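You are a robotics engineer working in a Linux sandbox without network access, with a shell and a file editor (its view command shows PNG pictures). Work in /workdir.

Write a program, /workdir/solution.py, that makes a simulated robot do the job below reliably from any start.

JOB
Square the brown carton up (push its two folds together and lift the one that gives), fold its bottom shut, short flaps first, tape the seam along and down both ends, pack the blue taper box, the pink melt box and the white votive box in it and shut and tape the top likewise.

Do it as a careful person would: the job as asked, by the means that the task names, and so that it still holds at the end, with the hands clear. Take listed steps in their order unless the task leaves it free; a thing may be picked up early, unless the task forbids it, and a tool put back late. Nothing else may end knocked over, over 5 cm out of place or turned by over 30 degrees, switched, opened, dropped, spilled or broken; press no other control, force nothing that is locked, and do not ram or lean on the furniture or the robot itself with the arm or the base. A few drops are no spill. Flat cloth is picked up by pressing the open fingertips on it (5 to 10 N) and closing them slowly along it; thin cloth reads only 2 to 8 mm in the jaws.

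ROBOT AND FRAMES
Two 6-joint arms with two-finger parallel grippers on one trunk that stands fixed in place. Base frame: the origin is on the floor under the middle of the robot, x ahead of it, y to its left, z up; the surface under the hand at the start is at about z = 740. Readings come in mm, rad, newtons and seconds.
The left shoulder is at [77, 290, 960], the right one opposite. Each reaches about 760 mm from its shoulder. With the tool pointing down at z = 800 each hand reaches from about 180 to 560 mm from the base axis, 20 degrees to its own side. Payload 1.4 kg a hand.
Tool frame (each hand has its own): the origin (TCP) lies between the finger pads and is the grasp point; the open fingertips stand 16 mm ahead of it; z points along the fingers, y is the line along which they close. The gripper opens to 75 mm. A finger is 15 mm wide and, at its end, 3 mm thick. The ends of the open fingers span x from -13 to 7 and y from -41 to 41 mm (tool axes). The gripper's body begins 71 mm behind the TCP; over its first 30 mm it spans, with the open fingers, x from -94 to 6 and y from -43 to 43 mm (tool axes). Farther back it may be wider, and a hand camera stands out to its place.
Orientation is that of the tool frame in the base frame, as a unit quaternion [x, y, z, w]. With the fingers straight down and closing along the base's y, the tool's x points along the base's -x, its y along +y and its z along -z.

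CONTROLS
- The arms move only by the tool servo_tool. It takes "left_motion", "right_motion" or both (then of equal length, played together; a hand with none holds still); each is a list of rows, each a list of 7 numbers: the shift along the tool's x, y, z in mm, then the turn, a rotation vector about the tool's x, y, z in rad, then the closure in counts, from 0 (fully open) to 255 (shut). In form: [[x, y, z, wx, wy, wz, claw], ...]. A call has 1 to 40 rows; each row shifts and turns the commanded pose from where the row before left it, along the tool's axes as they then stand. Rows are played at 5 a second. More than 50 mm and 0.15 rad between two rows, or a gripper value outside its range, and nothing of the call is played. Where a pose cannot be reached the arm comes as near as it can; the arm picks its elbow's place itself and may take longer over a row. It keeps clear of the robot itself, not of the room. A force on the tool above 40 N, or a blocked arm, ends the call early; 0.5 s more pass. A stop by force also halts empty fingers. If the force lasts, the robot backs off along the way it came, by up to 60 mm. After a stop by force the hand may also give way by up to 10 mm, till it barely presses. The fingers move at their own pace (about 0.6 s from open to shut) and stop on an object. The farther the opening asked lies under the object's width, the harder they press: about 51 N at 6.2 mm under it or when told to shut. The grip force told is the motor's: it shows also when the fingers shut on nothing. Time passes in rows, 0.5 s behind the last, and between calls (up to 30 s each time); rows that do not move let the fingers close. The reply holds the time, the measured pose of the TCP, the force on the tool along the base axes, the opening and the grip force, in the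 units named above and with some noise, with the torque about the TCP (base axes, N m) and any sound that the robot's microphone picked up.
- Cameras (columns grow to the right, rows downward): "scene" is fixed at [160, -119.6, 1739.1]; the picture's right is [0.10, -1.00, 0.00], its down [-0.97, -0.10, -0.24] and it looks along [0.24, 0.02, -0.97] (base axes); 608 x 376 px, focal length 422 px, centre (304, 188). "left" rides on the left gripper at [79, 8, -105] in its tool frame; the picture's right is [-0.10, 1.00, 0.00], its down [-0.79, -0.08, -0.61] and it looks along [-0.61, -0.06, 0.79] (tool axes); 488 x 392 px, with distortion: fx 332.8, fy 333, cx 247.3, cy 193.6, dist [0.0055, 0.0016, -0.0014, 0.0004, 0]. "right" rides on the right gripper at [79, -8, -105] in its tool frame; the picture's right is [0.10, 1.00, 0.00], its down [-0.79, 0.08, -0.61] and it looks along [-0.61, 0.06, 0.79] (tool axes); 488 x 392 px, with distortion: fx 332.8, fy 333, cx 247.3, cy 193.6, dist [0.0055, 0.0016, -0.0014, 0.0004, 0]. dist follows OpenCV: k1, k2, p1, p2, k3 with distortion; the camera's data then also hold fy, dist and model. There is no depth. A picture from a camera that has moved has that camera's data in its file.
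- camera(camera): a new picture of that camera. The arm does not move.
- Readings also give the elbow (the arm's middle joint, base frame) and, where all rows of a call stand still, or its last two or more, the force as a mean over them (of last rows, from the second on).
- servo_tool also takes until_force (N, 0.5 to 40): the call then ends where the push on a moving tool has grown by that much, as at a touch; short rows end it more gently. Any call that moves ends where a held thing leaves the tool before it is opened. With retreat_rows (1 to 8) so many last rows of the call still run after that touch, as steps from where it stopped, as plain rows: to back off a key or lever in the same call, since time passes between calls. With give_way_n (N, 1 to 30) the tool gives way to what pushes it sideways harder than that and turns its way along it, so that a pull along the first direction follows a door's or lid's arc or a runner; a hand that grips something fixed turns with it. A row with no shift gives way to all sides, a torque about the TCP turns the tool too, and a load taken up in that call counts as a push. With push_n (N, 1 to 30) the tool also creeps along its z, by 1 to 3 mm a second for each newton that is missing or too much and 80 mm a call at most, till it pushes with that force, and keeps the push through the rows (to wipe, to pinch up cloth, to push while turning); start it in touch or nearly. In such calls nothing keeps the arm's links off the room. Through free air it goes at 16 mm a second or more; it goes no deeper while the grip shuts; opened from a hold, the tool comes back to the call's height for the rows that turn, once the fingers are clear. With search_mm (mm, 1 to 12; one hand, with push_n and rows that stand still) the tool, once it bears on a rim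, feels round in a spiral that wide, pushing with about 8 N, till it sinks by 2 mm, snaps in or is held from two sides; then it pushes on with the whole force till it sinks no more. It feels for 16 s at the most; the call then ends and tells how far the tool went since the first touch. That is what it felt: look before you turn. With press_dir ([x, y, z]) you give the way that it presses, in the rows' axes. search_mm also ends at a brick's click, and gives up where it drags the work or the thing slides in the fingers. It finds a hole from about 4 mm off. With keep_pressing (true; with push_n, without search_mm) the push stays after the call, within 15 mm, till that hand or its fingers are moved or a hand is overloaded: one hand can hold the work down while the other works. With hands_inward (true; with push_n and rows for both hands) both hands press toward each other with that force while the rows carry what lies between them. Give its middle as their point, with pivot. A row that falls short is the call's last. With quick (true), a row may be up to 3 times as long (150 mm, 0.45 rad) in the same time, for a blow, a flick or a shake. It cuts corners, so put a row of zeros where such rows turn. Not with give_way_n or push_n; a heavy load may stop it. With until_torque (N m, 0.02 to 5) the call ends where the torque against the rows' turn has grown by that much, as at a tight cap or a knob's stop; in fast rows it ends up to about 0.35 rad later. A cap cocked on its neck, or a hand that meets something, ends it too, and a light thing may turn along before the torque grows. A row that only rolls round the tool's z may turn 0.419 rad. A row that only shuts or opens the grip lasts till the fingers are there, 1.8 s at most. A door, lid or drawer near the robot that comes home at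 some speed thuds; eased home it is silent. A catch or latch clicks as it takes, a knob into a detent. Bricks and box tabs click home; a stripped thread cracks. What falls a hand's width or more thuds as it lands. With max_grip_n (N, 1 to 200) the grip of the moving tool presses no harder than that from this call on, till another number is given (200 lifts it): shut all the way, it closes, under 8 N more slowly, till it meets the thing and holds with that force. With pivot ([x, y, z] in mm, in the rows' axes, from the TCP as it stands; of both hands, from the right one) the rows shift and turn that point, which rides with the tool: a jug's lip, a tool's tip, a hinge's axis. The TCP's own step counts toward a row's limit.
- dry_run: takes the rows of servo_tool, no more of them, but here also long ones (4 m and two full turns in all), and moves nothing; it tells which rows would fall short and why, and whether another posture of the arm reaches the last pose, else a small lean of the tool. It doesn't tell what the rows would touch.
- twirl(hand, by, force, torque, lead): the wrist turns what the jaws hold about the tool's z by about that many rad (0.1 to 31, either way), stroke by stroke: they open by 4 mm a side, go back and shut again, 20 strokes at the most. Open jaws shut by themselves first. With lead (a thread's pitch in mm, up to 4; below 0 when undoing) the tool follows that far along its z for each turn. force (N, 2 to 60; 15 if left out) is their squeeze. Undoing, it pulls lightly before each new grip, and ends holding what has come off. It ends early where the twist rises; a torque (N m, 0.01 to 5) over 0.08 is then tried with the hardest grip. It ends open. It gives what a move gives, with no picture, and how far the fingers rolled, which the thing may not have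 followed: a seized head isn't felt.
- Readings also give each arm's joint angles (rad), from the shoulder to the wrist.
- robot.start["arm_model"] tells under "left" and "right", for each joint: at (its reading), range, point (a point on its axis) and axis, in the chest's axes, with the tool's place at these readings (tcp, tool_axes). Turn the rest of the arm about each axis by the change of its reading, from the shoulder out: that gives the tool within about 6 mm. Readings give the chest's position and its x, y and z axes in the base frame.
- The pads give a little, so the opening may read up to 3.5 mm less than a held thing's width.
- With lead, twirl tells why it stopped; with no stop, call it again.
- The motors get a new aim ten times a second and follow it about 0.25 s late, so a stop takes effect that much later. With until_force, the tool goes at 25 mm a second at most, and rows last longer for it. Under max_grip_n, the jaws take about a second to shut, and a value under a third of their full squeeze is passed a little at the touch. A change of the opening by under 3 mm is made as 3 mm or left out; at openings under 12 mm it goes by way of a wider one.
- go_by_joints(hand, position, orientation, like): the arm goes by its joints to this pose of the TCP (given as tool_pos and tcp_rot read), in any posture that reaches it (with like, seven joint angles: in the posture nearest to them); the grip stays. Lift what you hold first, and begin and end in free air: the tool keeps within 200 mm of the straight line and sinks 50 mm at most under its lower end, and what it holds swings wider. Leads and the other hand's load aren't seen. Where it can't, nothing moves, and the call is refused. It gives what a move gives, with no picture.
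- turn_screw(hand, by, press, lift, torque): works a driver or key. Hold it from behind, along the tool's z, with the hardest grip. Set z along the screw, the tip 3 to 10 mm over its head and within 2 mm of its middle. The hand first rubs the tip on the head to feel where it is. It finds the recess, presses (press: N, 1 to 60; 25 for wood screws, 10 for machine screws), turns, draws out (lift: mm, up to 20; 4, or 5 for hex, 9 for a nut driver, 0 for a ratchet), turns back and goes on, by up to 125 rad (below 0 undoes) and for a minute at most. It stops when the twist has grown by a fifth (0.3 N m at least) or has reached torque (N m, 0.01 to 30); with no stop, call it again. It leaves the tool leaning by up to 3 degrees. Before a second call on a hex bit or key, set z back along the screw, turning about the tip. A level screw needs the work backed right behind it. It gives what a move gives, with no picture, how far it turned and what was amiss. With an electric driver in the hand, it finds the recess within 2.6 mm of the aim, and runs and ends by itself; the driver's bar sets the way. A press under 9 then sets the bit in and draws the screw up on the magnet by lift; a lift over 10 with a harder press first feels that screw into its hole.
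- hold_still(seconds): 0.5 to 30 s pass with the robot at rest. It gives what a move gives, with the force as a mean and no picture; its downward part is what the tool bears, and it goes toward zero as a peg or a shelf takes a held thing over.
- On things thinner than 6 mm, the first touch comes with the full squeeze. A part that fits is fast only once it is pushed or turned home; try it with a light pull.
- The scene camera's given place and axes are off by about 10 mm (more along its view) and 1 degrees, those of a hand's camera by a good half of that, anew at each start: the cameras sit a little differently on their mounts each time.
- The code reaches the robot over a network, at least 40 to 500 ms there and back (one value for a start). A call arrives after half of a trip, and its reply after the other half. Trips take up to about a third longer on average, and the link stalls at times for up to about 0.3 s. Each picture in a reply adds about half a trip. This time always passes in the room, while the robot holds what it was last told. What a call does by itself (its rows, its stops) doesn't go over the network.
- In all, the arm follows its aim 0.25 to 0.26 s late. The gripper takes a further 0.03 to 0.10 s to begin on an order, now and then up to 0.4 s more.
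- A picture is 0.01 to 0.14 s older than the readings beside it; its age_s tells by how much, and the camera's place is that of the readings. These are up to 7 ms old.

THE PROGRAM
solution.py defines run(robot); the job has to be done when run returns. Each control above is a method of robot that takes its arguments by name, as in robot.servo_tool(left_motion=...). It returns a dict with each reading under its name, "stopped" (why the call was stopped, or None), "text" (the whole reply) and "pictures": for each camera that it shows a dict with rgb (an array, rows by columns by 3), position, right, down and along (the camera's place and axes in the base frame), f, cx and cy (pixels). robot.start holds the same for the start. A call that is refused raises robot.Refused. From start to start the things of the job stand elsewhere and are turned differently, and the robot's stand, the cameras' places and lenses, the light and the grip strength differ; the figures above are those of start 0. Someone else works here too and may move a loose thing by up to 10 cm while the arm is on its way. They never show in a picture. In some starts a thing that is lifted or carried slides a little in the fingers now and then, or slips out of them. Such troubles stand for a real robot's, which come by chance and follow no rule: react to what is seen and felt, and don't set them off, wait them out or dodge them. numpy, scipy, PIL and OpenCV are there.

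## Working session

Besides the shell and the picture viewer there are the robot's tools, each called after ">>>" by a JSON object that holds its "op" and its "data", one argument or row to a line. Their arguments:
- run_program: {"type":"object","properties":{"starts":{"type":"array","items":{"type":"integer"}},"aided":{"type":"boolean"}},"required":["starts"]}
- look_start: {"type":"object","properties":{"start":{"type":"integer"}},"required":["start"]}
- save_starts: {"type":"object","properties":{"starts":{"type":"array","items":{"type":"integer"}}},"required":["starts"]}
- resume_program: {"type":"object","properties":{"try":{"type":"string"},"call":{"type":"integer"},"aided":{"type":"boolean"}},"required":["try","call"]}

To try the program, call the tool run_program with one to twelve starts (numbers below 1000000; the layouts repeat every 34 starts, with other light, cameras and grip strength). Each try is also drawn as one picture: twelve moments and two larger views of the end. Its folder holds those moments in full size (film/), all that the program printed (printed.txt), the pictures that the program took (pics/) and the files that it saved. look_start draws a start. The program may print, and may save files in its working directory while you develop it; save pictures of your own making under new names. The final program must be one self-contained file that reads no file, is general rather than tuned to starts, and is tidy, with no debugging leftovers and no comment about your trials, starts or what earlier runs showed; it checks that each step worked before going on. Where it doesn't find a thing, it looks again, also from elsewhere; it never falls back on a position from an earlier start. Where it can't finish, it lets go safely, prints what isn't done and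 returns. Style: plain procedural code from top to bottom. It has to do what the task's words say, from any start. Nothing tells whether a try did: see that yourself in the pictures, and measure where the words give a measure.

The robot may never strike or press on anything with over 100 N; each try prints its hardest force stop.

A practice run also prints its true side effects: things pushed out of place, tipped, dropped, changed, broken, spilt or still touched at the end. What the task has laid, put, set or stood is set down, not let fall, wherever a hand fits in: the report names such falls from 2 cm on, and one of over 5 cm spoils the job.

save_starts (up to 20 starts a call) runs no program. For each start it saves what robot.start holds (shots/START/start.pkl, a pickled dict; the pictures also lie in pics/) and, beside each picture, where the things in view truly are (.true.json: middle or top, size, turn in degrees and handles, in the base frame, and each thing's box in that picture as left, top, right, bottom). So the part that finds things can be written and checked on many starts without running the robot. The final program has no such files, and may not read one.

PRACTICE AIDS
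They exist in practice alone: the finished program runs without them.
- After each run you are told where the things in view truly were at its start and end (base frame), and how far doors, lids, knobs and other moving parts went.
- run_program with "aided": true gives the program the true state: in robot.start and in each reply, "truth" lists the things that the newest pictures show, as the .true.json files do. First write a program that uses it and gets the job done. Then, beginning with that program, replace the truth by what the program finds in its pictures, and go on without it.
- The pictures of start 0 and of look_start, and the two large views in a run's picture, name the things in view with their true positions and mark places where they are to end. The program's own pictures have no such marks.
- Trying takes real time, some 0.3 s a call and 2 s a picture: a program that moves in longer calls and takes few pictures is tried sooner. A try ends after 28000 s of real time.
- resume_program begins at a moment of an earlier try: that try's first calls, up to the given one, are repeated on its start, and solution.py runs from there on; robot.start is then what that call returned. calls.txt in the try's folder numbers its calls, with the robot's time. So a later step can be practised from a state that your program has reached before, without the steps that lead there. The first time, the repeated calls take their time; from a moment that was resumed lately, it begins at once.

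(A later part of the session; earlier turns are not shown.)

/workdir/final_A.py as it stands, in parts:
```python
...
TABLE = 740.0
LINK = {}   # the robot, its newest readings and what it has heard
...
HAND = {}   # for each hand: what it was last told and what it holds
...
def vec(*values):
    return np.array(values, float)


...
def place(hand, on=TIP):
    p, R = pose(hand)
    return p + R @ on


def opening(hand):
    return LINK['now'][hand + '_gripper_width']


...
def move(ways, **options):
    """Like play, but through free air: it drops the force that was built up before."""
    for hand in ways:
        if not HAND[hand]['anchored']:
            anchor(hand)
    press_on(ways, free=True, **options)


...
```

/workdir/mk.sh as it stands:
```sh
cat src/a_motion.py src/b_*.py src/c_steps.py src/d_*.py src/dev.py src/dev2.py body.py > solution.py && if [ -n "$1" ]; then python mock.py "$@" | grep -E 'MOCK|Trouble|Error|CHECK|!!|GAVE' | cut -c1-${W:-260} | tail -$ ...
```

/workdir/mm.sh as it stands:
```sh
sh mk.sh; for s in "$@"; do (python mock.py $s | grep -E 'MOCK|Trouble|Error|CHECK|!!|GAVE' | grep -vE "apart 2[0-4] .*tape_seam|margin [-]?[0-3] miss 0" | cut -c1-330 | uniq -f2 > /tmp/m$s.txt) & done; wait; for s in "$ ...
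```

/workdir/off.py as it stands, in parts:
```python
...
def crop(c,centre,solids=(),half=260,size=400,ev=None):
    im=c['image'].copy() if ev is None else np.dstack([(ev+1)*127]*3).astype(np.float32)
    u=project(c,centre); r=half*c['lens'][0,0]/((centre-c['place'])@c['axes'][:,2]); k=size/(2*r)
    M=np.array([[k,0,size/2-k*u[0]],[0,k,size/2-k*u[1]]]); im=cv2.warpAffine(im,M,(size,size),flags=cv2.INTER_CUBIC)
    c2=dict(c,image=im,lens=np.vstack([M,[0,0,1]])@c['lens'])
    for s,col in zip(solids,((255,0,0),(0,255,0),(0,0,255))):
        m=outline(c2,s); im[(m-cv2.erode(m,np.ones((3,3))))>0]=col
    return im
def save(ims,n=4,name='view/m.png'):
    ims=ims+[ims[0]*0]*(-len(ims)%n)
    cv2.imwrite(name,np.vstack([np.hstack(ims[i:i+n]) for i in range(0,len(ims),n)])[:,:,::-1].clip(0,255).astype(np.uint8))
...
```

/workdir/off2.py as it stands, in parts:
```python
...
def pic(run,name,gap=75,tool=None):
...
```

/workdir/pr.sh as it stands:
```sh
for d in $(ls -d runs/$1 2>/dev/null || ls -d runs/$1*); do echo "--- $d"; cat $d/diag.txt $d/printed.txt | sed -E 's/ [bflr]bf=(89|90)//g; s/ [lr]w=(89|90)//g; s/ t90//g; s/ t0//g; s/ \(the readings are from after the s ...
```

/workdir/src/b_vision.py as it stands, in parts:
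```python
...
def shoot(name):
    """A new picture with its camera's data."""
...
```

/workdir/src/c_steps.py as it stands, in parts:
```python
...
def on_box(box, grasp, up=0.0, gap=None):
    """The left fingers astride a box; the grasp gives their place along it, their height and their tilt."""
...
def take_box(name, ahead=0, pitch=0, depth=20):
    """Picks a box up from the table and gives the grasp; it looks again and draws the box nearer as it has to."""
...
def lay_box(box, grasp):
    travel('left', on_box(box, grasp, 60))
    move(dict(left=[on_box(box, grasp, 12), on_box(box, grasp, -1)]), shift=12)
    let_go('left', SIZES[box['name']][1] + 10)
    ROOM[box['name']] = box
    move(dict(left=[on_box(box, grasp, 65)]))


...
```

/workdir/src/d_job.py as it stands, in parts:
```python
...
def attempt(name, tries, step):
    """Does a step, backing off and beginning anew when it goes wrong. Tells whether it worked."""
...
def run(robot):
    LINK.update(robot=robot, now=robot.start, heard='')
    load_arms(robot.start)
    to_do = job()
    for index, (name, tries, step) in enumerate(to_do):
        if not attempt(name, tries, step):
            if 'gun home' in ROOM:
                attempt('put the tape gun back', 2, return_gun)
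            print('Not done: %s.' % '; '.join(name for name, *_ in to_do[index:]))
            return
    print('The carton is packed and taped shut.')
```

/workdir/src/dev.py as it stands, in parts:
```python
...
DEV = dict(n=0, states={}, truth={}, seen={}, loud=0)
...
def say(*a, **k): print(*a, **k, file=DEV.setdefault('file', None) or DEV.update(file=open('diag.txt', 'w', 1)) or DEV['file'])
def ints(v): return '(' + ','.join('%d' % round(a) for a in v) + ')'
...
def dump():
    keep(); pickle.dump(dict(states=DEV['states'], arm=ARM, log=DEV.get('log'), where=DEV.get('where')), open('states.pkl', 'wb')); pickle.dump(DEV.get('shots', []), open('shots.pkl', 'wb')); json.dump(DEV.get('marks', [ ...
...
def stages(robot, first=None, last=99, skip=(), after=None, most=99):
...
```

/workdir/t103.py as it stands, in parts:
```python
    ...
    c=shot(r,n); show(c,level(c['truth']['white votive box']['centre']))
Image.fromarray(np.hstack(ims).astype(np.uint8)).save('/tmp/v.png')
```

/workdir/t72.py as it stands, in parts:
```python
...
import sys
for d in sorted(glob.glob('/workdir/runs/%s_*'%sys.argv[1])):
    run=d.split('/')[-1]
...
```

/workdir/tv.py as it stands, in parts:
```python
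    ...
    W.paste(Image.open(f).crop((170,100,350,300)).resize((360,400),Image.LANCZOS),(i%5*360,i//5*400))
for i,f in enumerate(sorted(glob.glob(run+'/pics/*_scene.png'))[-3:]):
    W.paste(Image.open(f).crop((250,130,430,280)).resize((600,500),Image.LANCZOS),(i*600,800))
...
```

```bash
cd /workdir; cat > ends.py <<'E'
import sys,glob,os
exec(open('off2.py').read())
ims=[]
for r in sorted(glob.glob('runs/%s_*'%sys.argv[1])):
    if 'packed and taped' not in open(r+'/printed.txt').read(): continue
    n=sorted(glob.glob(r+'/pics/*_scene.png'))[-1]; c=pic(os.path.basename(r),os.path.basename(n)[:-4])
    im=crop(c,vec(455,-100,830),half=150,size=320); cv2.putText(im,r[-3:],(4,20),0,0.7,(255,0,0),2); ims.append(im)
ims+=[ims[0]*0]*(-len(ims)%6)
Image.fromarray(np.vstack([np.hstack(ims[i:i+6]) for i in range(0,len(ims),6)]).clip(0,255).astype(np.uint8)).save('/tmp/v.png')
E
python ends.py 102; (sh mm.sh 12 4 2>&1 | tail -8)
```

```text
-- 12
MOCK deviations {'within_reach': 68, 'take_box': 7, 'straddle': 5, 'lay_box': 0, 'hook_box': 49, 'drag_flat': 27, 'pin_lower_layer': 0, 'lift_off': 12, 'stroke': 24, 'crease_flap': 21, 'carry': 10, 'on_gun': 0, 'arch': 14, 'steady': 0, 'align': 33, 'turn_over': 0, 'lower_box': 16, 'shove_contents': 10}
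MOCK END, time 1468
-- 4
MOCK deviations {'within_reach': 51, 'take_box': 4, 'straddle': 8, 'lay_box': 0, 'hook_box': 42, 'drag_flat': 9, 'pin_lower_layer': 7, 'lift_off': 12, 'stroke': 24, 'crease_flap': 21, 'carry': 10, 'on_gun': 0, 'arch': 14, 'steady': 0, 'align': 33, 'turn_over': 0, 'lower_box': 16, 'shove_contents': 10}
MOCK END, time 1432
```

View /tmp/v.png

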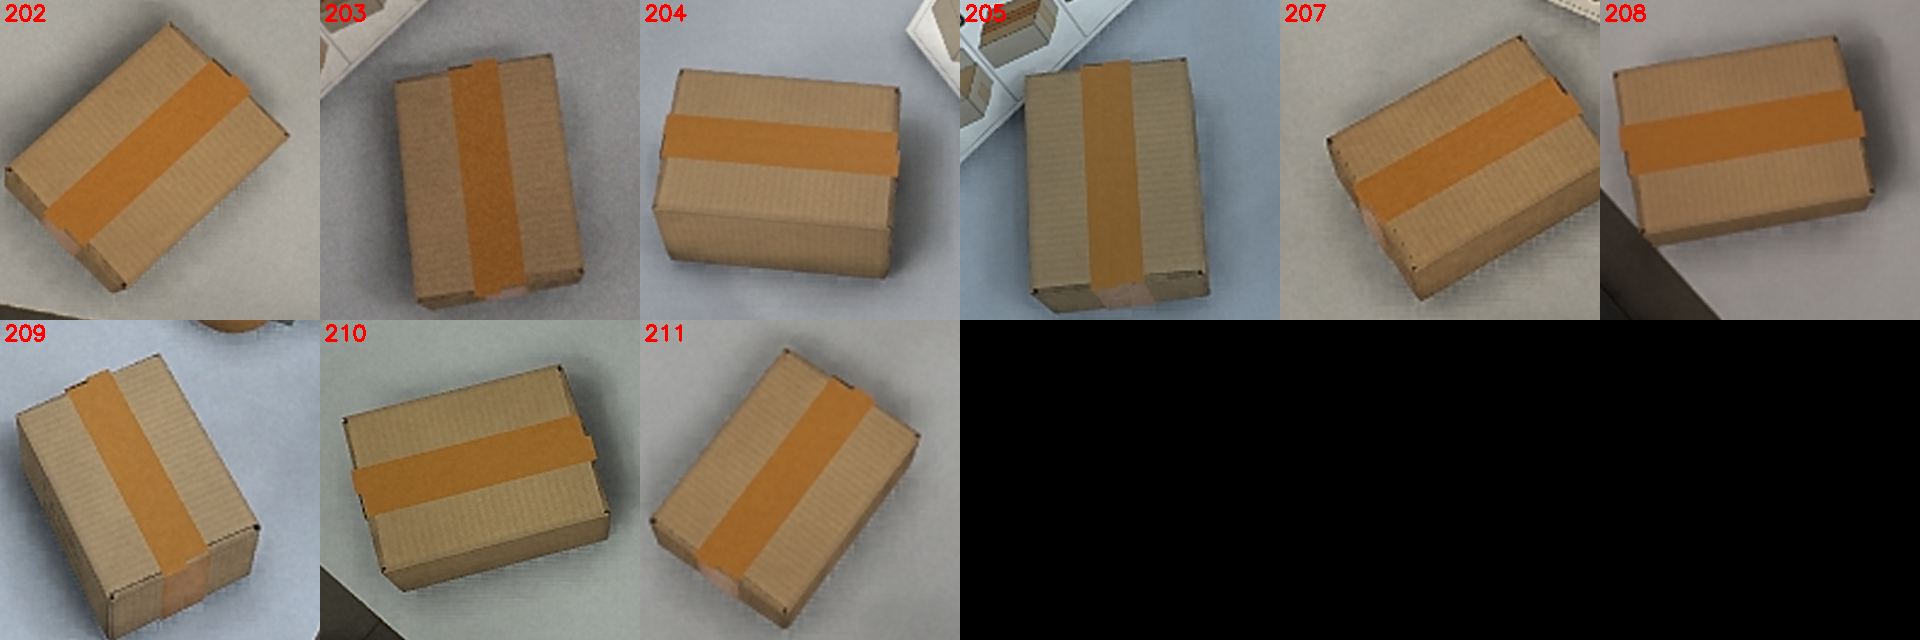

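```bash
cd /workdir; cat > body.py <<'E'
_play = play
def play(ways, **o):
    r = _play(ways, **o)
    if o.get('shift') == 5 and list(ways) == ['left'] and len(ways['left']) == 3 and opening('left') > 55:
        say('!! touch %.1f F %s' % (place('left')[2] - TABLE, ints(LINK['now']['left_ft_force'])), ints(place('left')))
    return r
def body(robot):
    DEV['gun'] = 0; DEV['boxes'] = 0
    stages(robot, last=4)
    for name, args in (('blue', (15, 15, 11)), ('pink', (30, 4, 15)), ('white', (30, 4, 15))):
        def one():
            g = take_box(name, *args); say('!! took', name, np.round(g, 1), 'w %.1f' % opening('left'))
            move(dict(left=[on_box(HAND['left']['taken'][0], g, 150)]))
            shoot('left'); t = [v for k, v in DEV['truth'].items() if k.startswith(name) and k.endswith('box')][0]
            say('!!   tip over box middle %.1f tilt %s' % (place('left')[2] - t['centre'][2], t['tilt']))
            lay_box(*HAND['left']['taken'])
        attempt(name, 3, one)
    dump()
E
sh mk.sh
```

```text
(no output)
```

>>> {"op": "run_program", "data": {
  "starts": [201,206,200,205],
  "aided": true
}}

```text
start 201: the program ran to its end; ended at 3 s after 3 calls; force stops 0; side effects: none; picture: runs/103_start201/film.png
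truly, at the start (base frame, mm): brown carton middle [337.0, -21.0, 742.0], turned -83.0 degrees; blue taper box middle [388.0, 248.0, 753.0], turned -7.0 degrees; brown carton inside top [293.0, -26.0, 818.0], turned -83.0 degrees; pink melt box middle [490.0, 130.0, 757.0], turned -2.0 degrees; white votive box middle [623.0, 120.0, 760.0], turned 107.0 degrees; brown carton left bottom flap middle [249.0, -1.0, 748.0], turned to 0.0 degrees (shut 90.0, open 0.0); brown carton front bottom flap middle [249.0, -32.0, 742.0], turned to 0.0 degrees (shut 90.0, open 0.0); purple wax rosette middle [398.0, 336.0, 766.0], turned 132.0 degrees; brown carton left wall middle [333.0, 9.0, 748.0], turned to 2.0 degrees (shut 90.0, open 0.0); brown carton back bottom flap middle [268.0, -181.0, 751.0], turned to 0.0 degrees (shut 90.0, open 0.0); brown carton back wall middle [356.0, -169.0, 751.0], turned to 178.0 degrees (shut 90.0, open 0.0); teal wax rosette middle [458.0, 336.0, 766.0], turned -154.0 degrees; pink wax bloom middle [398.0, 394.0, 766.0], turned 95.0 degrees; brown carton right bottom flap middle [276.0, -210.0, 744.0], turned to -0.0 degrees (shut 90.0, open 0.0); brown carton right wall middle [360.0, -199.0, 744.0], turned to 2.0 degrees (shut 90.0, open 0.0); brown carton left top flap middle [418.0, 20.0, 748.0], turned to 0.0 degrees (shut 90.0, open 0.0)
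truly, at the end (base frame, mm): brown carton middle [337.0, -21.0, 742.0], turned -83.0 degrees; blue taper box middle [388.0, 248.0, 753.0], turned -7.0 degrees; brown carton inside top [293.0, -26.0, 818.0], turned -83.0 degrees; pink melt box middle [490.0, 130.0, 757.0], turned -2.0 degrees; white votive box middle [623.0, 120.0, 760.0], turned 107.0 degrees; brown carton left bottom flap middle [249.0, -1.0, 748.0], turned to 0.0 degrees (shut 90.0, open 0.0); brown carton front bottom flap middle [249.0, -32.0, 742.0], turned to 0.0 degrees (shut 90.0, open 0.0); purple wax rosette middle [398.0, 336.0, 766.0], turned 132.0 degrees; brown carton left wall middle [333.0, 9.0, 748.0], turned to 2.0 degrees (shut 90.0, open 0.0); brown carton back bottom flap middle [268.0, -181.0, 751.0], turned to 0.0 degrees (shut 90.0, open 0.0); brown carton back wall middle [356.0, -169.0, 751.0], turned to 178.0 degrees (shut 90.0, open 0.0); teal wax rosette middle [458.0, 336.0, 766.0], turned -154.0 degrees; pink wax bloom middle [398.0, 394.0, 766.0], turned 95.0 degrees; brown carton right bottom flap middle [276.0, -210.0, 744.0], turned to -0.0 degrees (shut 90.0, open 0.0); brown carton right wall middle [360.0, -199.0, 744.0], turned to 2.0 degrees (shut 90.0, open 0.0); brown carton left top flap middle [418.0, 20.0, 748.0], turned to 0.0 degrees (shut 90.0, open 0.0)
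truly, parts that move: brown carton left bottom flap turns from 90 (shut) to 0 (open) degrees: 0 at the start, 0 to 0 on the way, 0 at the end; brown carton front bottom flap turns from 90 (shut) to 0 (open) degrees: 0 at the start, 0 to 0 on the way, 0 at the end; brown carton left wall turns from 90 (shut) to 0 (open) degrees: 2 at the start, 2 to 2 on the way, 2 at the end; brown carton back bottom flap turns from 90 (shut) to 0 (open) degrees: 0 at the start, 0 to 0 on the way, 0 at the end; brown carton back wall turns from 90 (shut) to 0 (open) degrees: 178 at the start, 178 to 178 on the way, 178 at the end; brown carton right bottom flap turns from 90 (shut) to 0 (open) degrees: -0 at the start, -0 to -0 on the way, -0 at the end; brown carton right wall turns from 90 (shut) to 0 (open) degrees: 2 at the start, 2 to 2 on the way, 2 at the end; brown carton left top flap turns from 90 (shut) to 0 (open) degrees: 0 at the start, 0 to 0 on the way, 0 at the end
- play:1898 <- play:1898 <- play:1898 <- play:1898 <- play:1898 <- play:1898 <- play:1898 <- play:1898 <- play:1898 <- play:1898 <- play:1898 <- play:1898 <- play:1898 <- play:1898 <- play:1898 <- play:1898 <- play:1898 <- play:1898 <- play:1898 <- play:1898 <- play:1898 <- play:1898 <- play:1898 <- play:1898 <- play:1898 <- play:1898 <- play:1898 <- play:1898 <- play:1898 <- play:1898 <- play:1898 <- play:1898 <- play:1898 <- play:1898 <- play:1898 <- play:1898 <- play:1898 <- play:1898 <- play:1898 <- play:1898 <- play:1898 <- play:1898 <- play:1898 <- play:1898 <- play:1898 <- play:1898 <- play:1898 <- play:1898 <- play:1898 <- play:1898 <- play:1898 <- play:1898 <- play:1898 <- play:1898 <- play:1898 <- play:1898 <- play:1898 <- play:1898 <- play:1898 <- play:1898 <- play:1898 <- play:1898 <- play:1898 <-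 play:1898 <- play:1898 <- play:1898 <- play:1898 <- play:1898 <- play:1898 <- play:1898 <- play:1898 <- play:1898 <- play:1898 <- play:1898 <- play:1898 <- play:1898 <- play:1898 <- play:1898 <- play:1898 <- play:1898 <- play:1898 <- play:1898 <- play:1898 <- play:1898 <- play:1898 <- play:1898 <- play:1898 <- play:1898 <- play:1898 <- play:1898 <- play:1898 <- play:1898 <- play:1898 <- play:1898 <- play:1898 <- play:1898 <- play:1898 <- play:1898 <- play:1898 <- play:1898 <- play:1898 <- play:1898 <- play:1898 <- play:1898 <- play:1898 <- play:1898 <- play:1898 <- play:1898 <- play:1898 <- play:1898 <- play:1898 <- play:1898 <- play:1898 <- play:1898 <- play:1898 <- play:1898 <- play:1898 <- play:1898 <- play:1898 <- play:1898 <- play:1898 <- play:1898 <- play:1898 <- play:1898 <- play:1898 <- play:1898 <- play:1898 <- play:1898 <- play:1898 <- play:1898 <- play:1898 <- play:1898 <- play:1898 <- play:1898 <- play:1898 <- play:1898 <- play:1898 <- play:1898 <- play:1898 <- play:1898 <- play:1898 <- play:1898 <- play:1898 <- play:1898 <- play:1898 <- play:1898 <- play:1898 <- play:1898 <- play:1898 <- play:1898 <- play:1898 <- play:1898 <- play:1898 <- play:1898 <- play:1898 <- play:1898 <- play:1898 <- play:1898 <- play:1898 <- play:1898 <- play:1898 <- play:1898 <- play:1898 <- play:1898 <- play:1898 <- play:1898 <- play:1898 <- play:1898 <- play:1898 <- play:1898 <- play:1898 <- play:1898 <- play:1898 <- play:1898 <- play:1898 <- play:2078 <- press_on:360 <- move:368 <- park:510 <- seek:941 <- seek_flat:1555 <- get_bearings:1611 <- logged:1933 <- attempt:1849 <- stages:1937 <- body:2084 <- run:1954 RecursionError('maximum recursion depth exceeded')

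start 206: the program ran to its end; ended at 3 s after 3 calls; force stops 0; side effects: none; picture: runs/103_start206/film.png
truly, at the start (base frame, mm): brown carton middle [551.0, -178.0, 742.0], turned -100.0 degrees; blue taper box middle [456.0, 144.0, 753.0], turned 178.0 degrees; brown carton inside top [507.0, -171.0, 818.0], turned -100.0 degrees; pink melt box middle [389.0, 23.0, 757.0], turned -169.0 degrees; white votive box middle [641.0, 47.0, 760.0], turned -28.0 degrees; purple wax rosette middle [448.0, 236.0, 766.0], turned 132.0 degrees; pink wax bloom middle [448.0, 294.0, 766.0], turned 95.0 degrees; teal wax rosette middle [508.0, 236.0, 766.0], turned -154.0 degrees; brown carton front bottom flap middle [463.0, -164.0, 742.0], turned to 0.0 degrees (shut 90.0, open 0.0); brown carton left bottom flap middle [472.0, -135.0, 748.0], turned to 0.0 degrees (shut 90.0, open 0.0); plant board middle [508.0, 265.0, 750.0], turned -90.0 degrees; brown carton back bottom flap middle [438.0, -311.0, 751.0], turned to 0.0 degrees (shut 90.0, open 0.0); tall wax cactus middle [568.0, 265.0, 782.0], turned -117.0 degrees; brown carton right bottom flap middle [437.0, -342.0, 744.0], turned to -0.0 degrees (shut 90.0, open 0.0); brown carton left wall middle [556.0, -149.0, 748.0], turned to 2.0 degrees (shut 90.0, open 0.0); brown carton back wall middle [526.0, -326.0, 751.0], turned to 178.0 degrees (shut 90.0, open 0.0)
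truly, at the end (base frame, mm): brown carton middle [551.0, -178.0, 742.0], turned -100.0 degrees; blue taper box middle [456.0, 144.0, 753.0], turned 178.0 degrees; brown carton inside top [507.0, -171.0, 818.0], turned -100.0 degrees; pink melt box middle [389.0, 23.0, 757.0], turned -169.0 degrees; white votive box middle [641.0, 47.0, 760.0], turned -28.0 degrees; purple wax rosette middle [448.0, 236.0, 766.0], turned 132.0 degrees; pink wax bloom middle [448.0, 294.0, 766.0], turned 95.0 degrees; teal wax rosette middle [508.0, 236.0, 766.0], turned -154.0 degrees; brown carton front bottom flap middle [463.0, -164.0, 742.0], turned to 0.0 degrees (shut 90.0, open 0.0); brown carton left bottom flap middle [472.0, -135.0, 748.0], turned to 0.0 degrees (shut 90.0, open 0.0); plant board middle [508.0, 265.0, 750.0], turned -90.0 degrees; brown carton back bottom flap middle [438.0, -311.0, 751.0], turned to 0.0 degrees (shut 90.0, open 0.0); tall wax cactus middle [568.0, 265.0, 782.0], turned -117.0 degrees; brown carton right bottom flap middle [437.0, -342.0, 744.0], turned to -0.0 degrees (shut 90.0, open 0.0); brown carton left wall middle [556.0, -149.0, 748.0], turned to 2.0 degrees (shut 90.0, open 0.0); brown carton back wall middle [526.0, -326.0, 751.0], turned to 178.0 degrees (shut 90.0, open 0.0)
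truly, parts that move: brown carton front bottom flap turns from 90 (shut) to 0 (open) degrees: 0 at the start, 0 to 0 on the way, 0 at the end; brown carton left bottom flap turns from 90 (shut) to 0 (open) degrees: 0 at the start, 0 to 0 on the way, 0 at the end; brown carton back bottom flap turns from 90 (shut) to 0 (open) degrees: 0 at the start, 0 to 0 on the way, 0 at the end; brown carton right bottom flap turns from 90 (shut) to 0 (open) degrees: -0 at the start, -0 to -0 on the way, -0 at the end; brown carton left wall turns from 90 (shut) to 0 (open) degrees: 2 at the start, 2 to 2 on the way, 2 at the end; brown carton back wall turns from 90 (shut) to 0 (open) degrees: 178 at the start, 178 to 178 on the way, 178 at the end
- play:1898 <- play:1898 <- play:1898 <- play:1898 <- play:1898 <- play:1898 <- play:1898 <- play:1898 <- play:1898 <- play:1898 <- play:1898 <- play:1898 <- play:1898 <- play:1898 <- play:1898 <- play:1898 <- play:1898 <- play:1898 <- play:1898 <- play:1898 <- play:1898 <- play:1898 <- play:1898 <- play:1898 <- play:1898 <- play:1898 <- play:1898 <- play:1898 <- play:1898 <- play:1898 <- play:1898 <- play:1898 <- play:1898 <- play:1898 <- play:1898 <- play:1898 <- play:1898 <- play:1898 <- play:1898 <- play:1898 <- play:1898 <- play:1898 <- play:1898 <- play:1898 <- play:1898 <- play:1898 <- play:1898 <- play:1898 <- play:1898 <- play:1898 <- play:1898 <- play:1898 <- play:1898 <- play:1898 <- play:1898 <- play:1898 <- play:1898 <- play:1898 <- play:1898 <- play:1898 <- play:1898 <- play:1898 <- play:1898 <- play:1898 <- play:1898 <- play:1898 <- play:1898 <- play:1898 <- play:1898 <- play:1898 <- play:1898 <- play:1898 <- play:1898 <- play:1898 <- play:1898 <- play:1898 <- play:1898 <- play:1898 <- play:1898 <- play:1898 <- play:1898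 <- play:1898 <- play:1898 <- play:1898 <- play:1898 <- play:1898 <- play:1898 <- play:1898 <- play:1898 <- play:1898 <- play:1898 <- play:1898 <- play:1898 <- play:1898 <- play:1898 <- play:1898 <- play:1898 <- play:1898 <- play:1898 <- play:1898 <- play:1898 <- play:1898 <- play:1898 <- play:1898 <- play:1898 <- play:1898 <- play:1898 <- play:1898 <- play:1898 <- play:1898 <- play:1898 <- play:1898 <- play:1898 <- play:1898 <- play:1898 <- play:1898 <- play:1898 <- play:1898 <- play:1898 <- play:1898 <- play:1898 <- play:1898 <- play:1898 <- play:1898 <- play:1898 <- play:1898 <- play:1898 <- play:1898 <- play:1898 <- play:1898 <- play:1898 <- play:1898 <- play:1898 <- play:1898 <- play:1898 <- play:1898 <- play:1898 <- play:1898 <- play:1898 <- play:1898 <- play:1898 <- play:1898 <- play:1898 <- play:1898 <- play:1898 <- play:1898 <- play:1898 <- play:1898 <- play:1898 <- play:1898 <- play:1898 <- play:1898 <- play:1898 <- play:1898 <- play:1898 <- play:1898 <- play:1898 <- play:1898 <- play:1898 <- play:1898 <- play:1898 <- play:1898 <- play:1898 <- play:1898 <- play:1898 <- play:1898 <- play:1898 <- play:1898 <- play:1898 <- play:1898 <- play:1898 <- play:1898 <- play:1898 <- play:1898 <- play:1898 <- play:2078 <- press_on:360 <- move:368 <- park:510 <- seek:941 <- seek_flat:1555 <- get_bearings:1611 <- logged:1933 <- attempt:1849 <- stages:1937 <- body:2084 <- run:1954 RecursionError('maximum recursion depth exceeded')

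start 200: the program ran to its end; ended at 4 s after 3 calls; force stops 0; side effects: none; picture: runs/103_start200/film.png
truly, at the start (base frame, mm): brown carton middle [387.0, -157.0, 742.0], turned -92.0 degrees; blue taper box middle [449.0, 135.0, 753.0], turned -15.0 degrees; brown carton inside top [342.0, -156.0, 818.0], turned -92.0 degrees; pink melt box middle [346.0, 11.0, 757.0], turned -172.0 degrees; white votive box middle [541.0, 23.0, 760.0], turned 160.0 degrees; brown carton front bottom flap middle [298.0, -154.0, 742.0], turned to 0.0 degrees (shut 90.0, open 0.0); brown carton back bottom flap middle [293.0, -304.0, 751.0], turned to 0.0 degrees (shut 90.0, open 0.0); brown carton left bottom flap middle [303.0, -124.0, 748.0], turned to 0.0 degrees (shut 90.0, open 0.0); concrete candle trough middle [478.0, 490.0, 763.0], turned -90.0 degrees; brown carton back wall middle [381.0, -307.0, 751.0], turned to 178.0 degrees (shut 90.0, open 0.0); brown carton left wall middle [388.0, -127.0, 748.0], turned to 2.0 degrees (shut 90.0, open 0.0); pink wax bloom middle [398.0, 294.0, 766.0], turned 95.0 degrees; brown carton front top flap middle [476.0, -161.0, 742.0], turned to 0.0 degrees (shut 90.0, open 0.0); brown carton left top flap middle [473.0, -130.0, 748.0], turned to 0.0 degrees (shut 90.0, open 0.0); brown carton back top flap middle [470.0, -310.0, 751.0], turned to 0.0 degrees (shut 90.0, open 0.0); yellow wax bloom middle [398.0, 686.0, 766.0], turned -53.0 degrees
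truly, at the end (base frame, mm): brown carton middle [387.0, -157.0, 742.0], turned -92.0 degrees; blue taper box middle [449.0, 135.0, 753.0], turned -15.0 degrees; brown carton inside top [342.0, -156.0, 818.0], turned -92.0 degrees; pink melt box middle [346.0, 11.0, 757.0], turned -172.0 degrees; white votive box middle [541.0, 23.0, 760.0], turned 160.0 degrees; brown carton front bottom flap middle [298.0, -154.0, 742.0], turned to 0.0 degrees (shut 90.0, open 0.0); brown carton back bottom flap middle [293.0, -304.0, 751.0], turned to 0.0 degrees (shut 90.0, open 0.0); brown carton left bottom flap middle [303.0, -124.0, 748.0], turned to 0.0 degrees (shut 90.0, open 0.0); concrete candle trough middle [478.0, 490.0, 763.0], turned -90.0 degrees; brown carton back wall middle [381.0, -307.0, 751.0], turned to 178.0 degrees (shut 90.0, open 0.0); brown carton left wall middle [388.0, -127.0, 748.0], turned to 2.0 degrees (shut 90.0, open 0.0); pink wax bloom middle [398.0, 294.0, 766.0], turned 95.0 degrees; brown carton front top flap middle [476.0, -161.0, 742.0], turned to 0.0 degrees (shut 90.0, open 0.0); brown carton left top flap middle [473.0, -130.0, 748.0], turned to 0.0 degrees (shut 90.0, open 0.0); brown carton back top flap middle [470.0, -310.0, 751.0], turned to 0.0 degrees (shut 90.0, open 0.0); yellow wax bloom middle [398.0, 686.0, 766.0], turned -53.0 degrees
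truly, parts that move: brown carton front bottom flap turns from 90 (shut) to 0 (open) degrees: 0 at the start, 0 to 0 on the way, 0 at the end; brown carton back bottom flap turns from 90 (shut) to 0 (open) degrees: 0 at the start, 0 to 0 on the way, 0 at the end; brown carton left bottom flap turns from 90 (shut) to 0 (open) degrees: 0 at the start, 0 to 0 on the way, 0 at the end; brown carton back wall turns from 90 (shut) to 0 (open) degrees: 178 at the start, 178 to 178 on the way, 178 at the end; brown carton left wall turns from 90 (shut) to 0 (open) degrees: 2 at the start, 2 to 2 on the way, 2 at the end; brown carton front top flap turns from 90 (shut) to 0 (open) degrees: 0 at the start, 0 to 0 on the way, 0 at the end; brown carton left top flap turns from 90 (shut) to 0 (open) degrees: 0 at the start, 0 to 0 on the way, 0 at the end; brown carton back top flap turns from 90 (shut) to 0 (open) degrees: 0 at the start, 0 to 0 on the way, 0 at the end
- play:1898 <- play:1898 <- play:1898 <- play:1898 <- play:1898 <- play:1898 <- play:1898 <- play:1898 <- play:1898 <- play:1898 <- play:1898 <- play:1898 <- play:1898 <- play:1898 <- play:1898 <- play:1898 <- play:1898 <- play:1898 <- play:1898 <- play:1898 <- play:1898 <- play:1898 <- play:1898 <- play:1898 <- play:1898 <- play:1898 <- play:1898 <- play:1898 <- play:1898 <- play:1898 <- play:1898 <- play:1898 <- play:1898 <- play:1898 <- play:1898 <- play:1898 <- play:1898 <- play:1898 <- play:1898 <- play:1898 <- play:1898 <- play:1898 <- play:1898 <- play:1898 <- play:1898 <- play:1898 <- play:1898 <- play:1898 <- play:1898 <- play:1898 <- play:1898 <- play:1898 <- play:1898 <- play:1898 <- play:1898 <- play:1898 <- play:1898 <- play:1898 <- play:1898 <- play:1898 <- play:1898 <- play:1898 <- play:1898 <- play:1898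 <- play:1898 <- play:1898 <- play:1898 <- play:1898 <- play:1898 <- play:1898 <- play:1898 <- play:1898 <- play:1898 <- play:1898 <- play:1898 <- play:1898 <- play:1898 <- play:1898 <- play:1898 <- play:1898 <- play:1898 <- play:1898 <- play:1898 <- play:1898 <- play:1898 <- play:1898 <- play:1898 <- play:1898 <- play:1898 <- play:1898 <- play:1898 <- play:1898 <- play:1898 <- play:1898 <- play:1898 <- play:1898 <- play:1898 <- play:1898 <- play:1898 <- play:1898 <- play:1898 <- play:1898 <- play:1898 <- play:1898 <- play:1898 <- play:1898 <- play:1898 <- play:1898 <- play:1898 <- play:1898 <- play:1898 <- play:1898 <- play:1898 <- play:1898 <- play:1898 <- play:1898 <- play:1898 <- play:1898 <- play:1898 <- play:1898 <- play:1898 <- play:1898 <- play:1898 <- play:1898 <- play:1898 <- play:1898 <- play:1898 <- play:1898 <- play:1898 <- play:1898 <- play:1898 <- play:1898 <- play:1898 <- play:1898 <- play:1898 <- play:1898 <- play:1898 <- play:1898 <- play:1898 <- play:1898 <- play:1898 <- play:1898 <- play:1898 <- play:1898 <- play:1898 <- play:1898 <- play:1898 <- play:1898 <- play:1898 <- play:1898 <- play:1898 <- play:1898 <- play:1898 <- play:1898 <- play:1898 <- play:1898 <- play:1898 <- play:1898 <- play:1898 <- play:1898 <- play:1898 <- play:1898 <- play:1898 <- play:1898 <- play:1898 <- play:1898 <- play:1898 <- play:1898 <- play:1898 <- play:1898 <- play:1898 <- play:1898 <- play:1898 <- play:1898 <- play:1898 <- play:2078 <- press_on:360 <- move:368 <- park:510 <- seek:941 <- seek_flat:1555 <- get_bearings:1611 <- logged:1933 <- attempt:1849 <- stages:1937 <- body:2084 <- run:1954 RecursionError('maximum recursion depth exceeded')

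start 205: the program ran to its end; ended at 3 s after 3 calls; force stops 0; side effects: none; picture: runs/103_start205/film.png
truly, at the start (base frame, mm): brown carton middle [354.0, -190.0, 742.0], turned -69.0 degrees; blue taper box middle [305.0, 115.0, 753.0], turned -13.0 degrees; brown carton inside top [312.0, -206.0, 818.0], turned -69.0 degrees; pink melt box middle [280.0, -3.0, 757.0], turned 1.0 degrees; white votive box middle [475.0, 58.0, 760.0], turned -121.0 degrees; brown carton front bottom flap middle [271.0, -221.0, 742.0], turned to 0.0 degrees (shut 90.0, open 0.0); brown carton left bottom flap middle [263.0, -192.0, 748.0], turned to 0.0 degrees (shut 90.0, open 0.0); brown carton back bottom flap middle [324.0, -362.0, 751.0], turned to 0.0 degrees (shut 90.0, open 0.0); brown carton left wall middle [343.0, -162.0, 748.0], turned to 2.0 degrees (shut 90.0, open 0.0); brown carton back wall middle [407.0, -330.0, 751.0], turned to 178.0 degrees (shut 90.0, open 0.0); purple wax rosette middle [348.0, 236.0, 766.0], turned 132.0 degrees; brown carton left top flap middle [422.0, -131.0, 748.0], turned to 0.0 degrees (shut 90.0, open 0.0); teal wax rosette middle [408.0, 236.0, 766.0], turned -154.0 degrees; brown carton front top flap middle [437.0, -158.0, 742.0], turned to 0.0 degrees (shut 90.0, open 0.0); brown carton back top flap middle [490.0, -298.0, 751.0], turned to 0.0 degrees (shut 90.0, open 0.0); pink wax bloom middle [348.0, 294.0, 766.0], turned 95.0 degrees
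truly, at the end (base frame, mm): brown carton middle [354.0, -190.0, 742.0], turned -69.0 degrees; blue taper box middle [305.0, 115.0, 753.0], turned -13.0 degrees; brown carton inside top [312.0, -206.0, 818.0], turned -69.0 degrees; pink melt box middle [280.0, -3.0, 757.0], turned 1.0 degrees; white votive box middle [475.0, 58.0, 760.0], turned -121.0 degrees; brown carton front bottom flap middle [271.0, -221.0, 742.0], turned to 0.0 degrees (shut 90.0, open 0.0); brown carton left bottom flap middle [263.0, -192.0, 748.0], turned to 0.0 degrees (shut 90.0, open 0.0); brown carton back bottom flap middle [324.0, -362.0, 751.0], turned to 0.0 degrees (shut 90.0, open 0.0); brown carton left wall middle [343.0, -162.0, 748.0], turned to 2.0 degrees (shut 90.0, open 0.0); brown carton back wall middle [407.0, -330.0, 751.0], turned to 178.0 degrees (shut 90.0, open 0.0); purple wax rosette middle [348.0, 236.0, 766.0], turned 132.0 degrees; brown carton left top flap middle [422.0, -131.0, 748.0], turned to 0.0 degrees (shut 90.0, open 0.0); teal wax rosette middle [408.0, 236.0, 766.0], turned -154.0 degrees; brown carton front top flap middle [437.0, -158.0, 742.0], turned to 0.0 degrees (shut 90.0, open 0.0); brown carton back top flap middle [490.0, -298.0, 751.0], turned to 0.0 degrees (shut 90.0, open 0.0); pink wax bloom middle [348.0, 294.0, 766.0], turned 95.0 degrees
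truly, parts that move: brown carton front bottom flap turns from 90 (shut) to 0 (open) degrees: 0 at the start, 0 to 0 on the way, 0 at the end; brown carton left bottom flap turns from 90 (shut) to 0 (open) degrees: 0 at the start, 0 to 0 on the way, 0 at the end; brown carton back bottom flap turns from 90 (shut) to 0 (open) degrees: 0 at the start, 0 to 0 on the way, 0 at the end; brown carton left wall turns from 90 (shut) to 0 (open) degrees: 2 at the start, 2 to 2 on the way, 2 at the end; brown carton back wall turns from 90 (shut) to 0 (open) degrees: 178 at the start, 178 to 178 on the way, 178 at the end; brown carton left top flap turns from 90 (shut) to 0 (open) degrees: 0 at the start, 0 to 0 on the way, 0 at the end; brown carton front top flap turns from 90 (shut) to 0 (open) degrees: 0 at the start, 0 to 0 on the way, 0 at the end; brown carton back top flap turns from 90 (shut) to 0 (open) degrees: 0 at the start, 0 to 0 on the way, 0 at the end
- play:1898 <- play:1898 <- play:1898 <- play:1898 <- play:1898 <- play:1898 <- play:1898 <- play:1898 <- play:1898 <- play:1898 <- play:1898 <- play:1898 <- play:1898 <- play:1898 <- play:1898 <- play:1898 <- play:1898 <- play:1898 <- play:1898 <- play:1898 <- play:1898 <- play:1898 <- play:1898 <- play:1898 <- play:1898 <- play:1898 <- play:1898 <- play:1898 <- play:1898 <- play:1898 <- play:1898 <- play:1898 <- play:1898 <- play:1898 <- play:1898 <- play:1898 <- play:1898 <- play:1898 <- play:1898 <- play:1898 <- play:1898 <- play:1898 <- play:1898 <- play:1898 <- play:1898 <- play:1898 <- play:1898 <- play:1898 <- play:1898 <- play:1898 <- play:1898 <- play:1898 <- play:1898 <- play:1898 <- play:1898 <- play:1898 <- play:1898 <- play:1898 <- play:1898 <- play:1898 <- play:1898 <- play:1898 <- play:1898 <- play:1898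 <- play:1898 <- play:1898 <- play:1898 <- play:1898 <- play:1898 <- play:1898 <- play:1898 <- play:1898 <- play:1898 <- play:1898 <- play:1898 <- play:1898 <- play:1898 <- play:1898 <- play:1898 <- play:1898 <- play:1898 <- play:1898 <- play:1898 <- play:1898 <- play:1898 <- play:1898 <- play:1898 <- play:1898 <- play:1898 <- play:1898 <- play:1898 <- play:1898 <- play:1898 <- play:1898 <- play:1898 <- play:1898 <- play:1898 <- play:1898 <- play:1898 <- play:1898 <- play:1898 <- play:1898 <- play:1898 <- play:1898 <- play:1898 <- play:1898 <- play:1898 <- play:1898 <- play:1898 <- play:1898 <- play:1898 <- play:1898 <- play:1898 <- play:1898 <- play:1898 <- play:1898 <- play:1898 <- play:1898 <- play:1898 <- play:1898 <- play:1898 <- play:1898 <- play:1898 <- play:1898 <- play:1898 <- play:1898 <- play:1898 <- play:1898 <- play:1898 <- play:1898 <- play:1898 <- play:1898 <- play:1898 <- play:1898 <- play:1898 <- play:1898 <- play:1898 <- play:1898 <- play:1898 <- play:1898 <- play:1898 <- play:1898 <- play:1898 <- play:1898 <- play:1898 <- play:1898 <- play:1898 <- play:1898 <- play:1898 <- play:1898 <- play:1898 <- play:1898 <- play:1898 <- play:1898 <- play:1898 <- play:1898 <- play:1898 <- play:1898 <- play:1898 <- play:1898 <- play:1898 <- play:1898 <- play:1898 <- play:1898 <- play:1898 <- play:1898 <- play:1898 <- play:1898 <- play:1898 <- play:1898 <- play:1898 <- play:1898 <- play:1898 <- play:1898 <- play:1898 <- play:2078 <- press_on:360 <- move:368 <- park:510 <- seek:941 <- seek_flat:1555 <- get_bearings:1611 <- logged:1933 <- attempt:1849 <- stages:1937 <- body:2084 <- run:1954 RecursionError('maximum recursion depth exceeded')
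```

```bash
cd /workdir; sed -i 's/_play\b/_play9/g' body.py; sed -i "s/^def play(ways, \*\*o):/def play(ways, **o):/" body.py; head -4 body.py; grep -n "def play" -A8 src/dev.py | head -14; sh mk.sh 12 | tail -5 | cut -c1-200
```

```text
_play9 = play
def play(ways, **o):
    r = _play9(ways, **o)
    if o.get('shift') == 5 and list(ways) == ['left'] and len(ways['left']) == 3 and opening('left') > 55:
27:def play(ways, *a, **kw):
28-    try: _play(ways, *a, **kw)
29-    finally: keep()
30-    if kw.get('free'): DEV.setdefault('log', []).append((DEV['n'], where(), {h: (place(h) - ways[h][-1][0] - ways[h][-1][1] @ TIP, HAND[h]['load'] is None) for h in ways}))
31-    if DEV['loud']:
32-        out = '#%d' % DEV['n']
33-        for h in ways:
34-            q, Q = pose(h); p, R = ways[h][-1][:2]
35-            out += ' %s %s e%s r%s F%s w%.0f' % (h[0].upper(), ints(p + R @ TIP), ints(q + Q @ TIP - p - R @ TIP), ints(np.degrees(rotvec(Q @ R.T))), ints(LINK['now'][h + '_ft_force']), opening(h))
!! took pink [30. 19.  4.] w 30.0
!!   tip over box middle 152.0 tilt 0
!! took white [30.  25.1  4. ] w 30.0
!!   tip over box middle 155.1 tilt 0
MOCK END, time 224
```

>>> {"op": "run_program", "data": {
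  "starts": [201,206,200],
  "aided": true
}}

```text
start 201: the program ran to its end; ended at 305 s after 138 calls; force stops 0; side effects: none; picture: runs/104_start201/film.png
truly, at the start (base frame, mm): brown carton middle [337.0, -21.0, 742.0], turned -83.0 degrees; blue taper box middle [388.0, 248.0, 753.0], turned -7.0 degrees; brown carton inside top [293.0, -26.0, 818.0], turned -83.0 degrees; pink melt box middle [490.0, 130.0, 757.0], turned -2.0 degrees; white votive box middle [623.0, 120.0, 760.0], turned 107.0 degrees; brown carton left bottom flap middle [249.0, -1.0, 748.0], turned to 0.0 degrees (shut 90.0, open 0.0); brown carton front bottom flap middle [249.0, -32.0, 742.0], turned to 0.0 degrees (shut 90.0, open 0.0); purple wax rosette middle [398.0, 336.0, 766.0], turned 132.0 degrees; brown carton left wall middle [333.0, 9.0, 748.0], turned to 2.0 degrees (shut 90.0, open 0.0); brown carton back bottom flap middle [268.0, -181.0, 751.0], turned to 0.0 degrees (shut 90.0, open 0.0); brown carton back wall middle [356.0, -169.0, 751.0], turned to 178.0 degrees (shut 90.0, open 0.0); teal wax rosette middle [458.0, 336.0, 766.0], turned -154.0 degrees; pink wax bloom middle [398.0, 394.0, 766.0], turned 95.0 degrees; brown carton right bottom flap middle [276.0, -210.0, 744.0], turned to -0.0 degrees (shut 90.0, open 0.0); brown carton right wall middle [360.0, -199.0, 744.0], turned to 2.0 degrees (shut 90.0, open 0.0); brown carton left top flap middle [418.0, 20.0, 748.0], turned to 0.0 degrees (shut 90.0, open 0.0)
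truly, at the end (base frame, mm): blue taper box middle [305.0, 592.0, 753.0], turned 91.0 degrees; brown carton inside top [293.0, -26.0, 818.0], turned -83.0 degrees; pink melt box middle [308.0, 430.0, 757.0], turned 92.0 degrees; white votive box middle [307.0, 282.0, 760.0], turned 92.0 degrees; purple wax rosette middle [398.0, 336.0, 766.0], turned 132.0 degrees; pink wax bloom middle [398.0, 394.0, 766.0], turned 95.0 degrees; teal wax rosette middle [458.0, 336.0, 766.0], turned -154.0 degrees; plant board middle [458.0, 365.0, 750.0], turned -90.0 degrees; tall wax cactus middle [518.0, 365.0, 782.0], turned -117.0 degrees; brown carton left wall middle [333.0, 9.0, 748.0], turned to 2.0 degrees (shut 90.0, open 0.0); brown carton left top flap middle [418.0, 20.0, 748.0], turned to 0.0 degrees (shut 90.0, open 0.0); concrete candle trough middle [478.0, 590.0, 763.0], turned -90.0 degrees; brown carton left bottom flap middle [249.0, -1.0, 748.0], turned to 0.0 degrees (shut 90.0, open 0.0); brown carton front top flap middle [425.0, -9.0, 742.0], turned to 0.0 degrees (shut 90.0, open 0.0); brown carton front bottom flap middle [249.0, -32.0, 742.0], turned to 0.0 degrees (shut 90.0, open 0.0)
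truly, parts that move: brown carton left bottom flap turns from 90 (shut) to 0 (open) degrees: 0 at the start, 0 to 0 on the way, 0 at the end; brown carton front bottom flap turns from 90 (shut) to 0 (open) degrees: 0 at the start, 0 to 0 on the way, 0 at the end; brown carton left wall turns from 90 (shut) to 0 (open) degrees: 2 at the start, 2 to 2 on the way, 2 at the end; brown carton back bottom flap turns from 90 (shut) to 0 (open) degrees: 0 at the start, 0 to 0 on the way, 0 at the end; brown carton back wall turns from 90 (shut) to 0 (open) degrees: 178 at the start, 178 to 178 on the way, 178 at the end; brown carton right bottom flap turns from 90 (shut) to 0 (open) degrees: -0 at the start, -0 to -0 on the way, -0 at the end; brown carton right wall turns from 90 (shut) to 0 (open) degrees: 2 at the start, 2 to 2 on the way, 2 at the end; brown carton left top flap turns from 90 (shut) to 0 (open) degrees: 0 at the start, 0 to 0 on the way, 0 at the end
got to 5 troubles in []

start 206: the program ran to its end; ended at 220 s after 106 calls; force stops 0; side effects: none; picture: runs/104_start206/film.png
truly, at the start (base frame, mm): brown carton middle [551.0, -178.0, 742.0], turned -100.0 degrees; blue taper box middle [456.0, 144.0, 753.0], turned 178.0 degrees; brown carton inside top [507.0, -171.0, 818.0], turned -100.0 degrees; pink melt box middle [389.0, 23.0, 757.0], turned -169.0 degrees; white votive box middle [641.0, 47.0, 760.0], turned -28.0 degrees; purple wax rosette middle [448.0, 236.0, 766.0], turned 132.0 degrees; pink wax bloom middle [448.0, 294.0, 766.0], turned 95.0 degrees; teal wax rosette middle [508.0, 236.0, 766.0], turned -154.0 degrees; brown carton front bottom flap middle [463.0, -164.0, 742.0], turned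 to 0.0 degrees (shut 90.0, open 0.0); brown carton left bottom flap middle [472.0, -135.0, 748.0], turned to 0.0 degrees (shut 90.0, open 0.0); plant board middle [508.0, 265.0, 750.0], turned -90.0 degrees; brown carton back bottom flap middle [438.0, -311.0, 751.0], turned to 0.0 degrees (shut 90.0, open 0.0); tall wax cactus middle [568.0, 265.0, 782.0], turned -117.0 degrees; brown carton right bottom flap middle [437.0, -342.0, 744.0], turned to -0.0 degrees (shut 90.0, open 0.0); brown carton left wall middle [556.0, -149.0, 748.0], turned to 2.0 degrees (shut 90.0, open 0.0); brown carton back wall middle [526.0, -326.0, 751.0], turned to 178.0 degrees (shut 90.0, open 0.0)
truly, at the end (base frame, mm): blue taper box middle [456.0, 146.0, 753.0], turned 178.0 degrees; brown carton inside top [507.0, -171.0, 818.0], turned -100.0 degrees; pink melt box middle [388.0, 22.0, 757.0], turned -169.0 degrees; white votive box middle [641.0, 47.0, 760.0], turned -28.0 degrees; brown carton left bottom flap middle [472.0, -135.0, 748.0], turned to 0.0 degrees (shut 90.0, open 0.0); brown carton front bottom flap middle [463.0, -164.0, 742.0], turned to 0.0 degrees (shut 90.0, open 0.0); purple wax rosette middle [448.0, 236.0, 766.0], turned 132.0 degrees; brown carton left wall middle [556.0, -149.0, 748.0], turned to 2.0 degrees (shut 90.0, open 0.0); teal wax rosette middle [508.0, 236.0, 766.0], turned -154.0 degrees; plant board middle [508.0, 265.0, 750.0], turned -90.0 degrees; tall wax cactus middle [568.0, 265.0, 782.0], turned -117.0 degrees; brown carton back bottom flap middle [438.0, -311.0, 751.0], turned to 0.0 degrees (shut 90.0, open 0.0); brown carton left top flap middle [640.0, -163.0, 748.0], turned to 0.0 degrees (shut 90.0, open 0.0); brown carton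 front top flap middle [638.0, -193.0, 742.0], turned to 0.0 degrees (shut 90.0, open 0.0); brown carton right bottom flap middle [437.0, -342.0, 744.0], turned to -0.0 degrees (shut 90.0, open 0.0); brown carton back wall middle [526.0, -326.0, 751.0], turned to 178.0 degrees (shut 90.0, open 0.0)
truly, parts that move: brown carton front bottom flap turns from 90 (shut) to 0 (open) degrees: 0 at the start, 0 to 0 on the way, 0 at the end; brown carton left bottom flap turns from 90 (shut) to 0 (open) degrees: 0 at the start, 0 to 0 on the way, 0 at the end; brown carton back bottom flap turns from 90 (shut) to 0 (open) degrees: 0 at the start, 0 to 0 on the way, 0 at the end; brown carton right bottom flap turns from 90 (shut) to 0 (open) degrees: -0 at the start, -0 to -0 on the way, -0 at the end; brown carton left wall turns from 90 (shut) to 0 (open) degrees: 2 at the start, 2 to 2 on the way, 2 at the end; brown carton back wall turns from 90 (shut) to 0 (open) degrees: 178 at the start, 178 to 178 on the way, 178 at the end; brown carton right wall turns from 90 (shut) to 0 (open) degrees: 2 at the start, 2 to 2 on the way, 2 at the end; brown carton back top flap turns from 90 (shut) to 0 (open) degrees: 0 at the start, 0 to 0 on the way, 0 at the end
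At 133 s, could not find the things: the white box was not found.
At 158 s, could not find the things: the white box was not found.
GAVE UP at 1 find the things True [1, 1]
take_box:1367 <- one:2087 <- attempt:1849 <- body:2092 <- run:1954 KeyError('white')

start 200: the program ran to its end; ended at 337 s after 138 calls; force stops 0; side effects: none; picture: runs/104_start200/film.png
truly, at the start (base frame, mm): brown carton middle [387.0, -157.0, 742.0], turned -92.0 degrees; blue taper box middle [449.0, 135.0, 753.0], turned -15.0 degrees; brown carton inside top [342.0, -156.0, 818.0], turned -92.0 degrees; pink melt box middle [346.0, 11.0, 757.0], turned -172.0 degrees; white votive box middle [541.0, 23.0, 760.0], turned 160.0 degrees; brown carton front bottom flap middle [298.0, -154.0, 742.0], turned to 0.0 degrees (shut 90.0, open 0.0); brown carton back bottom flap middle [293.0, -304.0, 751.0], turned to 0.0 degrees (shut 90.0, open 0.0); brown carton left bottom flap middle [303.0, -124.0, 748.0], turned to 0.0 degrees (shut 90.0, open 0.0); concrete candle trough middle [478.0, 490.0, 763.0], turned -90.0 degrees; brown carton back wall middle [381.0, -307.0, 751.0], turned to 178.0 degrees (shut 90.0, open 0.0); brown carton left wall middle [388.0, -127.0, 748.0], turned to 2.0 degrees (shut 90.0, open 0.0); pink wax bloom middle [398.0, 294.0, 766.0], turned 95.0 degrees; brown carton front top flap middle [476.0, -161.0, 742.0], turned to 0.0 degrees (shut 90.0, open 0.0); brown carton left top flap middle [473.0, -130.0, 748.0], turned to 0.0 degrees (shut 90.0, open 0.0); brown carton back top flap middle [470.0, -310.0, 751.0], turned to 0.0 degrees (shut 90.0, open 0.0); yellow wax bloom middle [398.0, 686.0, 766.0], turned -53.0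 degrees
truly, at the end (base frame, mm): brown carton inside top [342.0, -156.0, 818.0], turned -92.0 degrees; white votive box middle [313.0, 231.0, 760.0], turned 88.0 degrees; purple wax rosette middle [398.0, 236.0, 766.0], turned 132.0 degrees; pink wax bloom middle [398.0, 294.0, 766.0], turned 95.0 degrees; teal wax rosette middle [458.0, 236.0, 766.0], turned -154.0 degrees; plant board middle [458.0, 265.0, 750.0], turned -90.0 degrees; tall wax cactus middle [518.0, 265.0, 782.0], turned -117.0 degrees; concrete candle trough middle [478.0, 490.0, 763.0], turned -90.0 degrees; brown carton left bottom flap middle [303.0, -124.0, 748.0], turned to 0.0 degrees (shut 90.0, open 0.0); brown carton left wall middle [388.0, -127.0, 748.0], turned to 2.0 degrees (shut 90.0, open 0.0); brown carton front bottom flap middle [298.0, -154.0, 742.0], turned to 0.0 degrees (shut 90.0, open 0.0); brown carton left top flap middle [473.0, -130.0, 748.0], turned to 0.0 degrees (shut 90.0, open 0.0)
truly, parts that move: brown carton front bottom flap turns from 90 (shut) to 0 (open) degrees: 0 at the start, 0 to 0 on the way, 0 at the end; brown carton back bottom flap turns from 90 (shut) to 0 (open) degrees: 0 at the start, 0 to 0 on the way, 0 at the end; brown carton left bottom flap turns from 90 (shut) to 0 (open) degrees: 0 at the start, 0 to 0 on the way, 0 at the end; brown carton back wall turns from 90 (shut) to 0 (open) degrees: 178 at the start, 178 to 178 on the way, 178 at the end; brown carton left wall turns from 90 (shut) to 0 (open) degrees: 2 at the start, 2 to 2 on the way, 2 at the end; brown carton front top flap turns from 90 (shut) to 0 (open) degrees: 0 at the start, 0 to 0 on the way, 0 at the end; brown carton left top flap turns from 90 (shut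) to 0 (open) degrees: 0 at the start, 0 to 0 on the way, 0 at the end; brown carton back top flap turns from 90 (shut) to 0 (open) degrees: 0 at the start, 0 to 0 on the way, 0 at the end
got to 5 troubles in []
```

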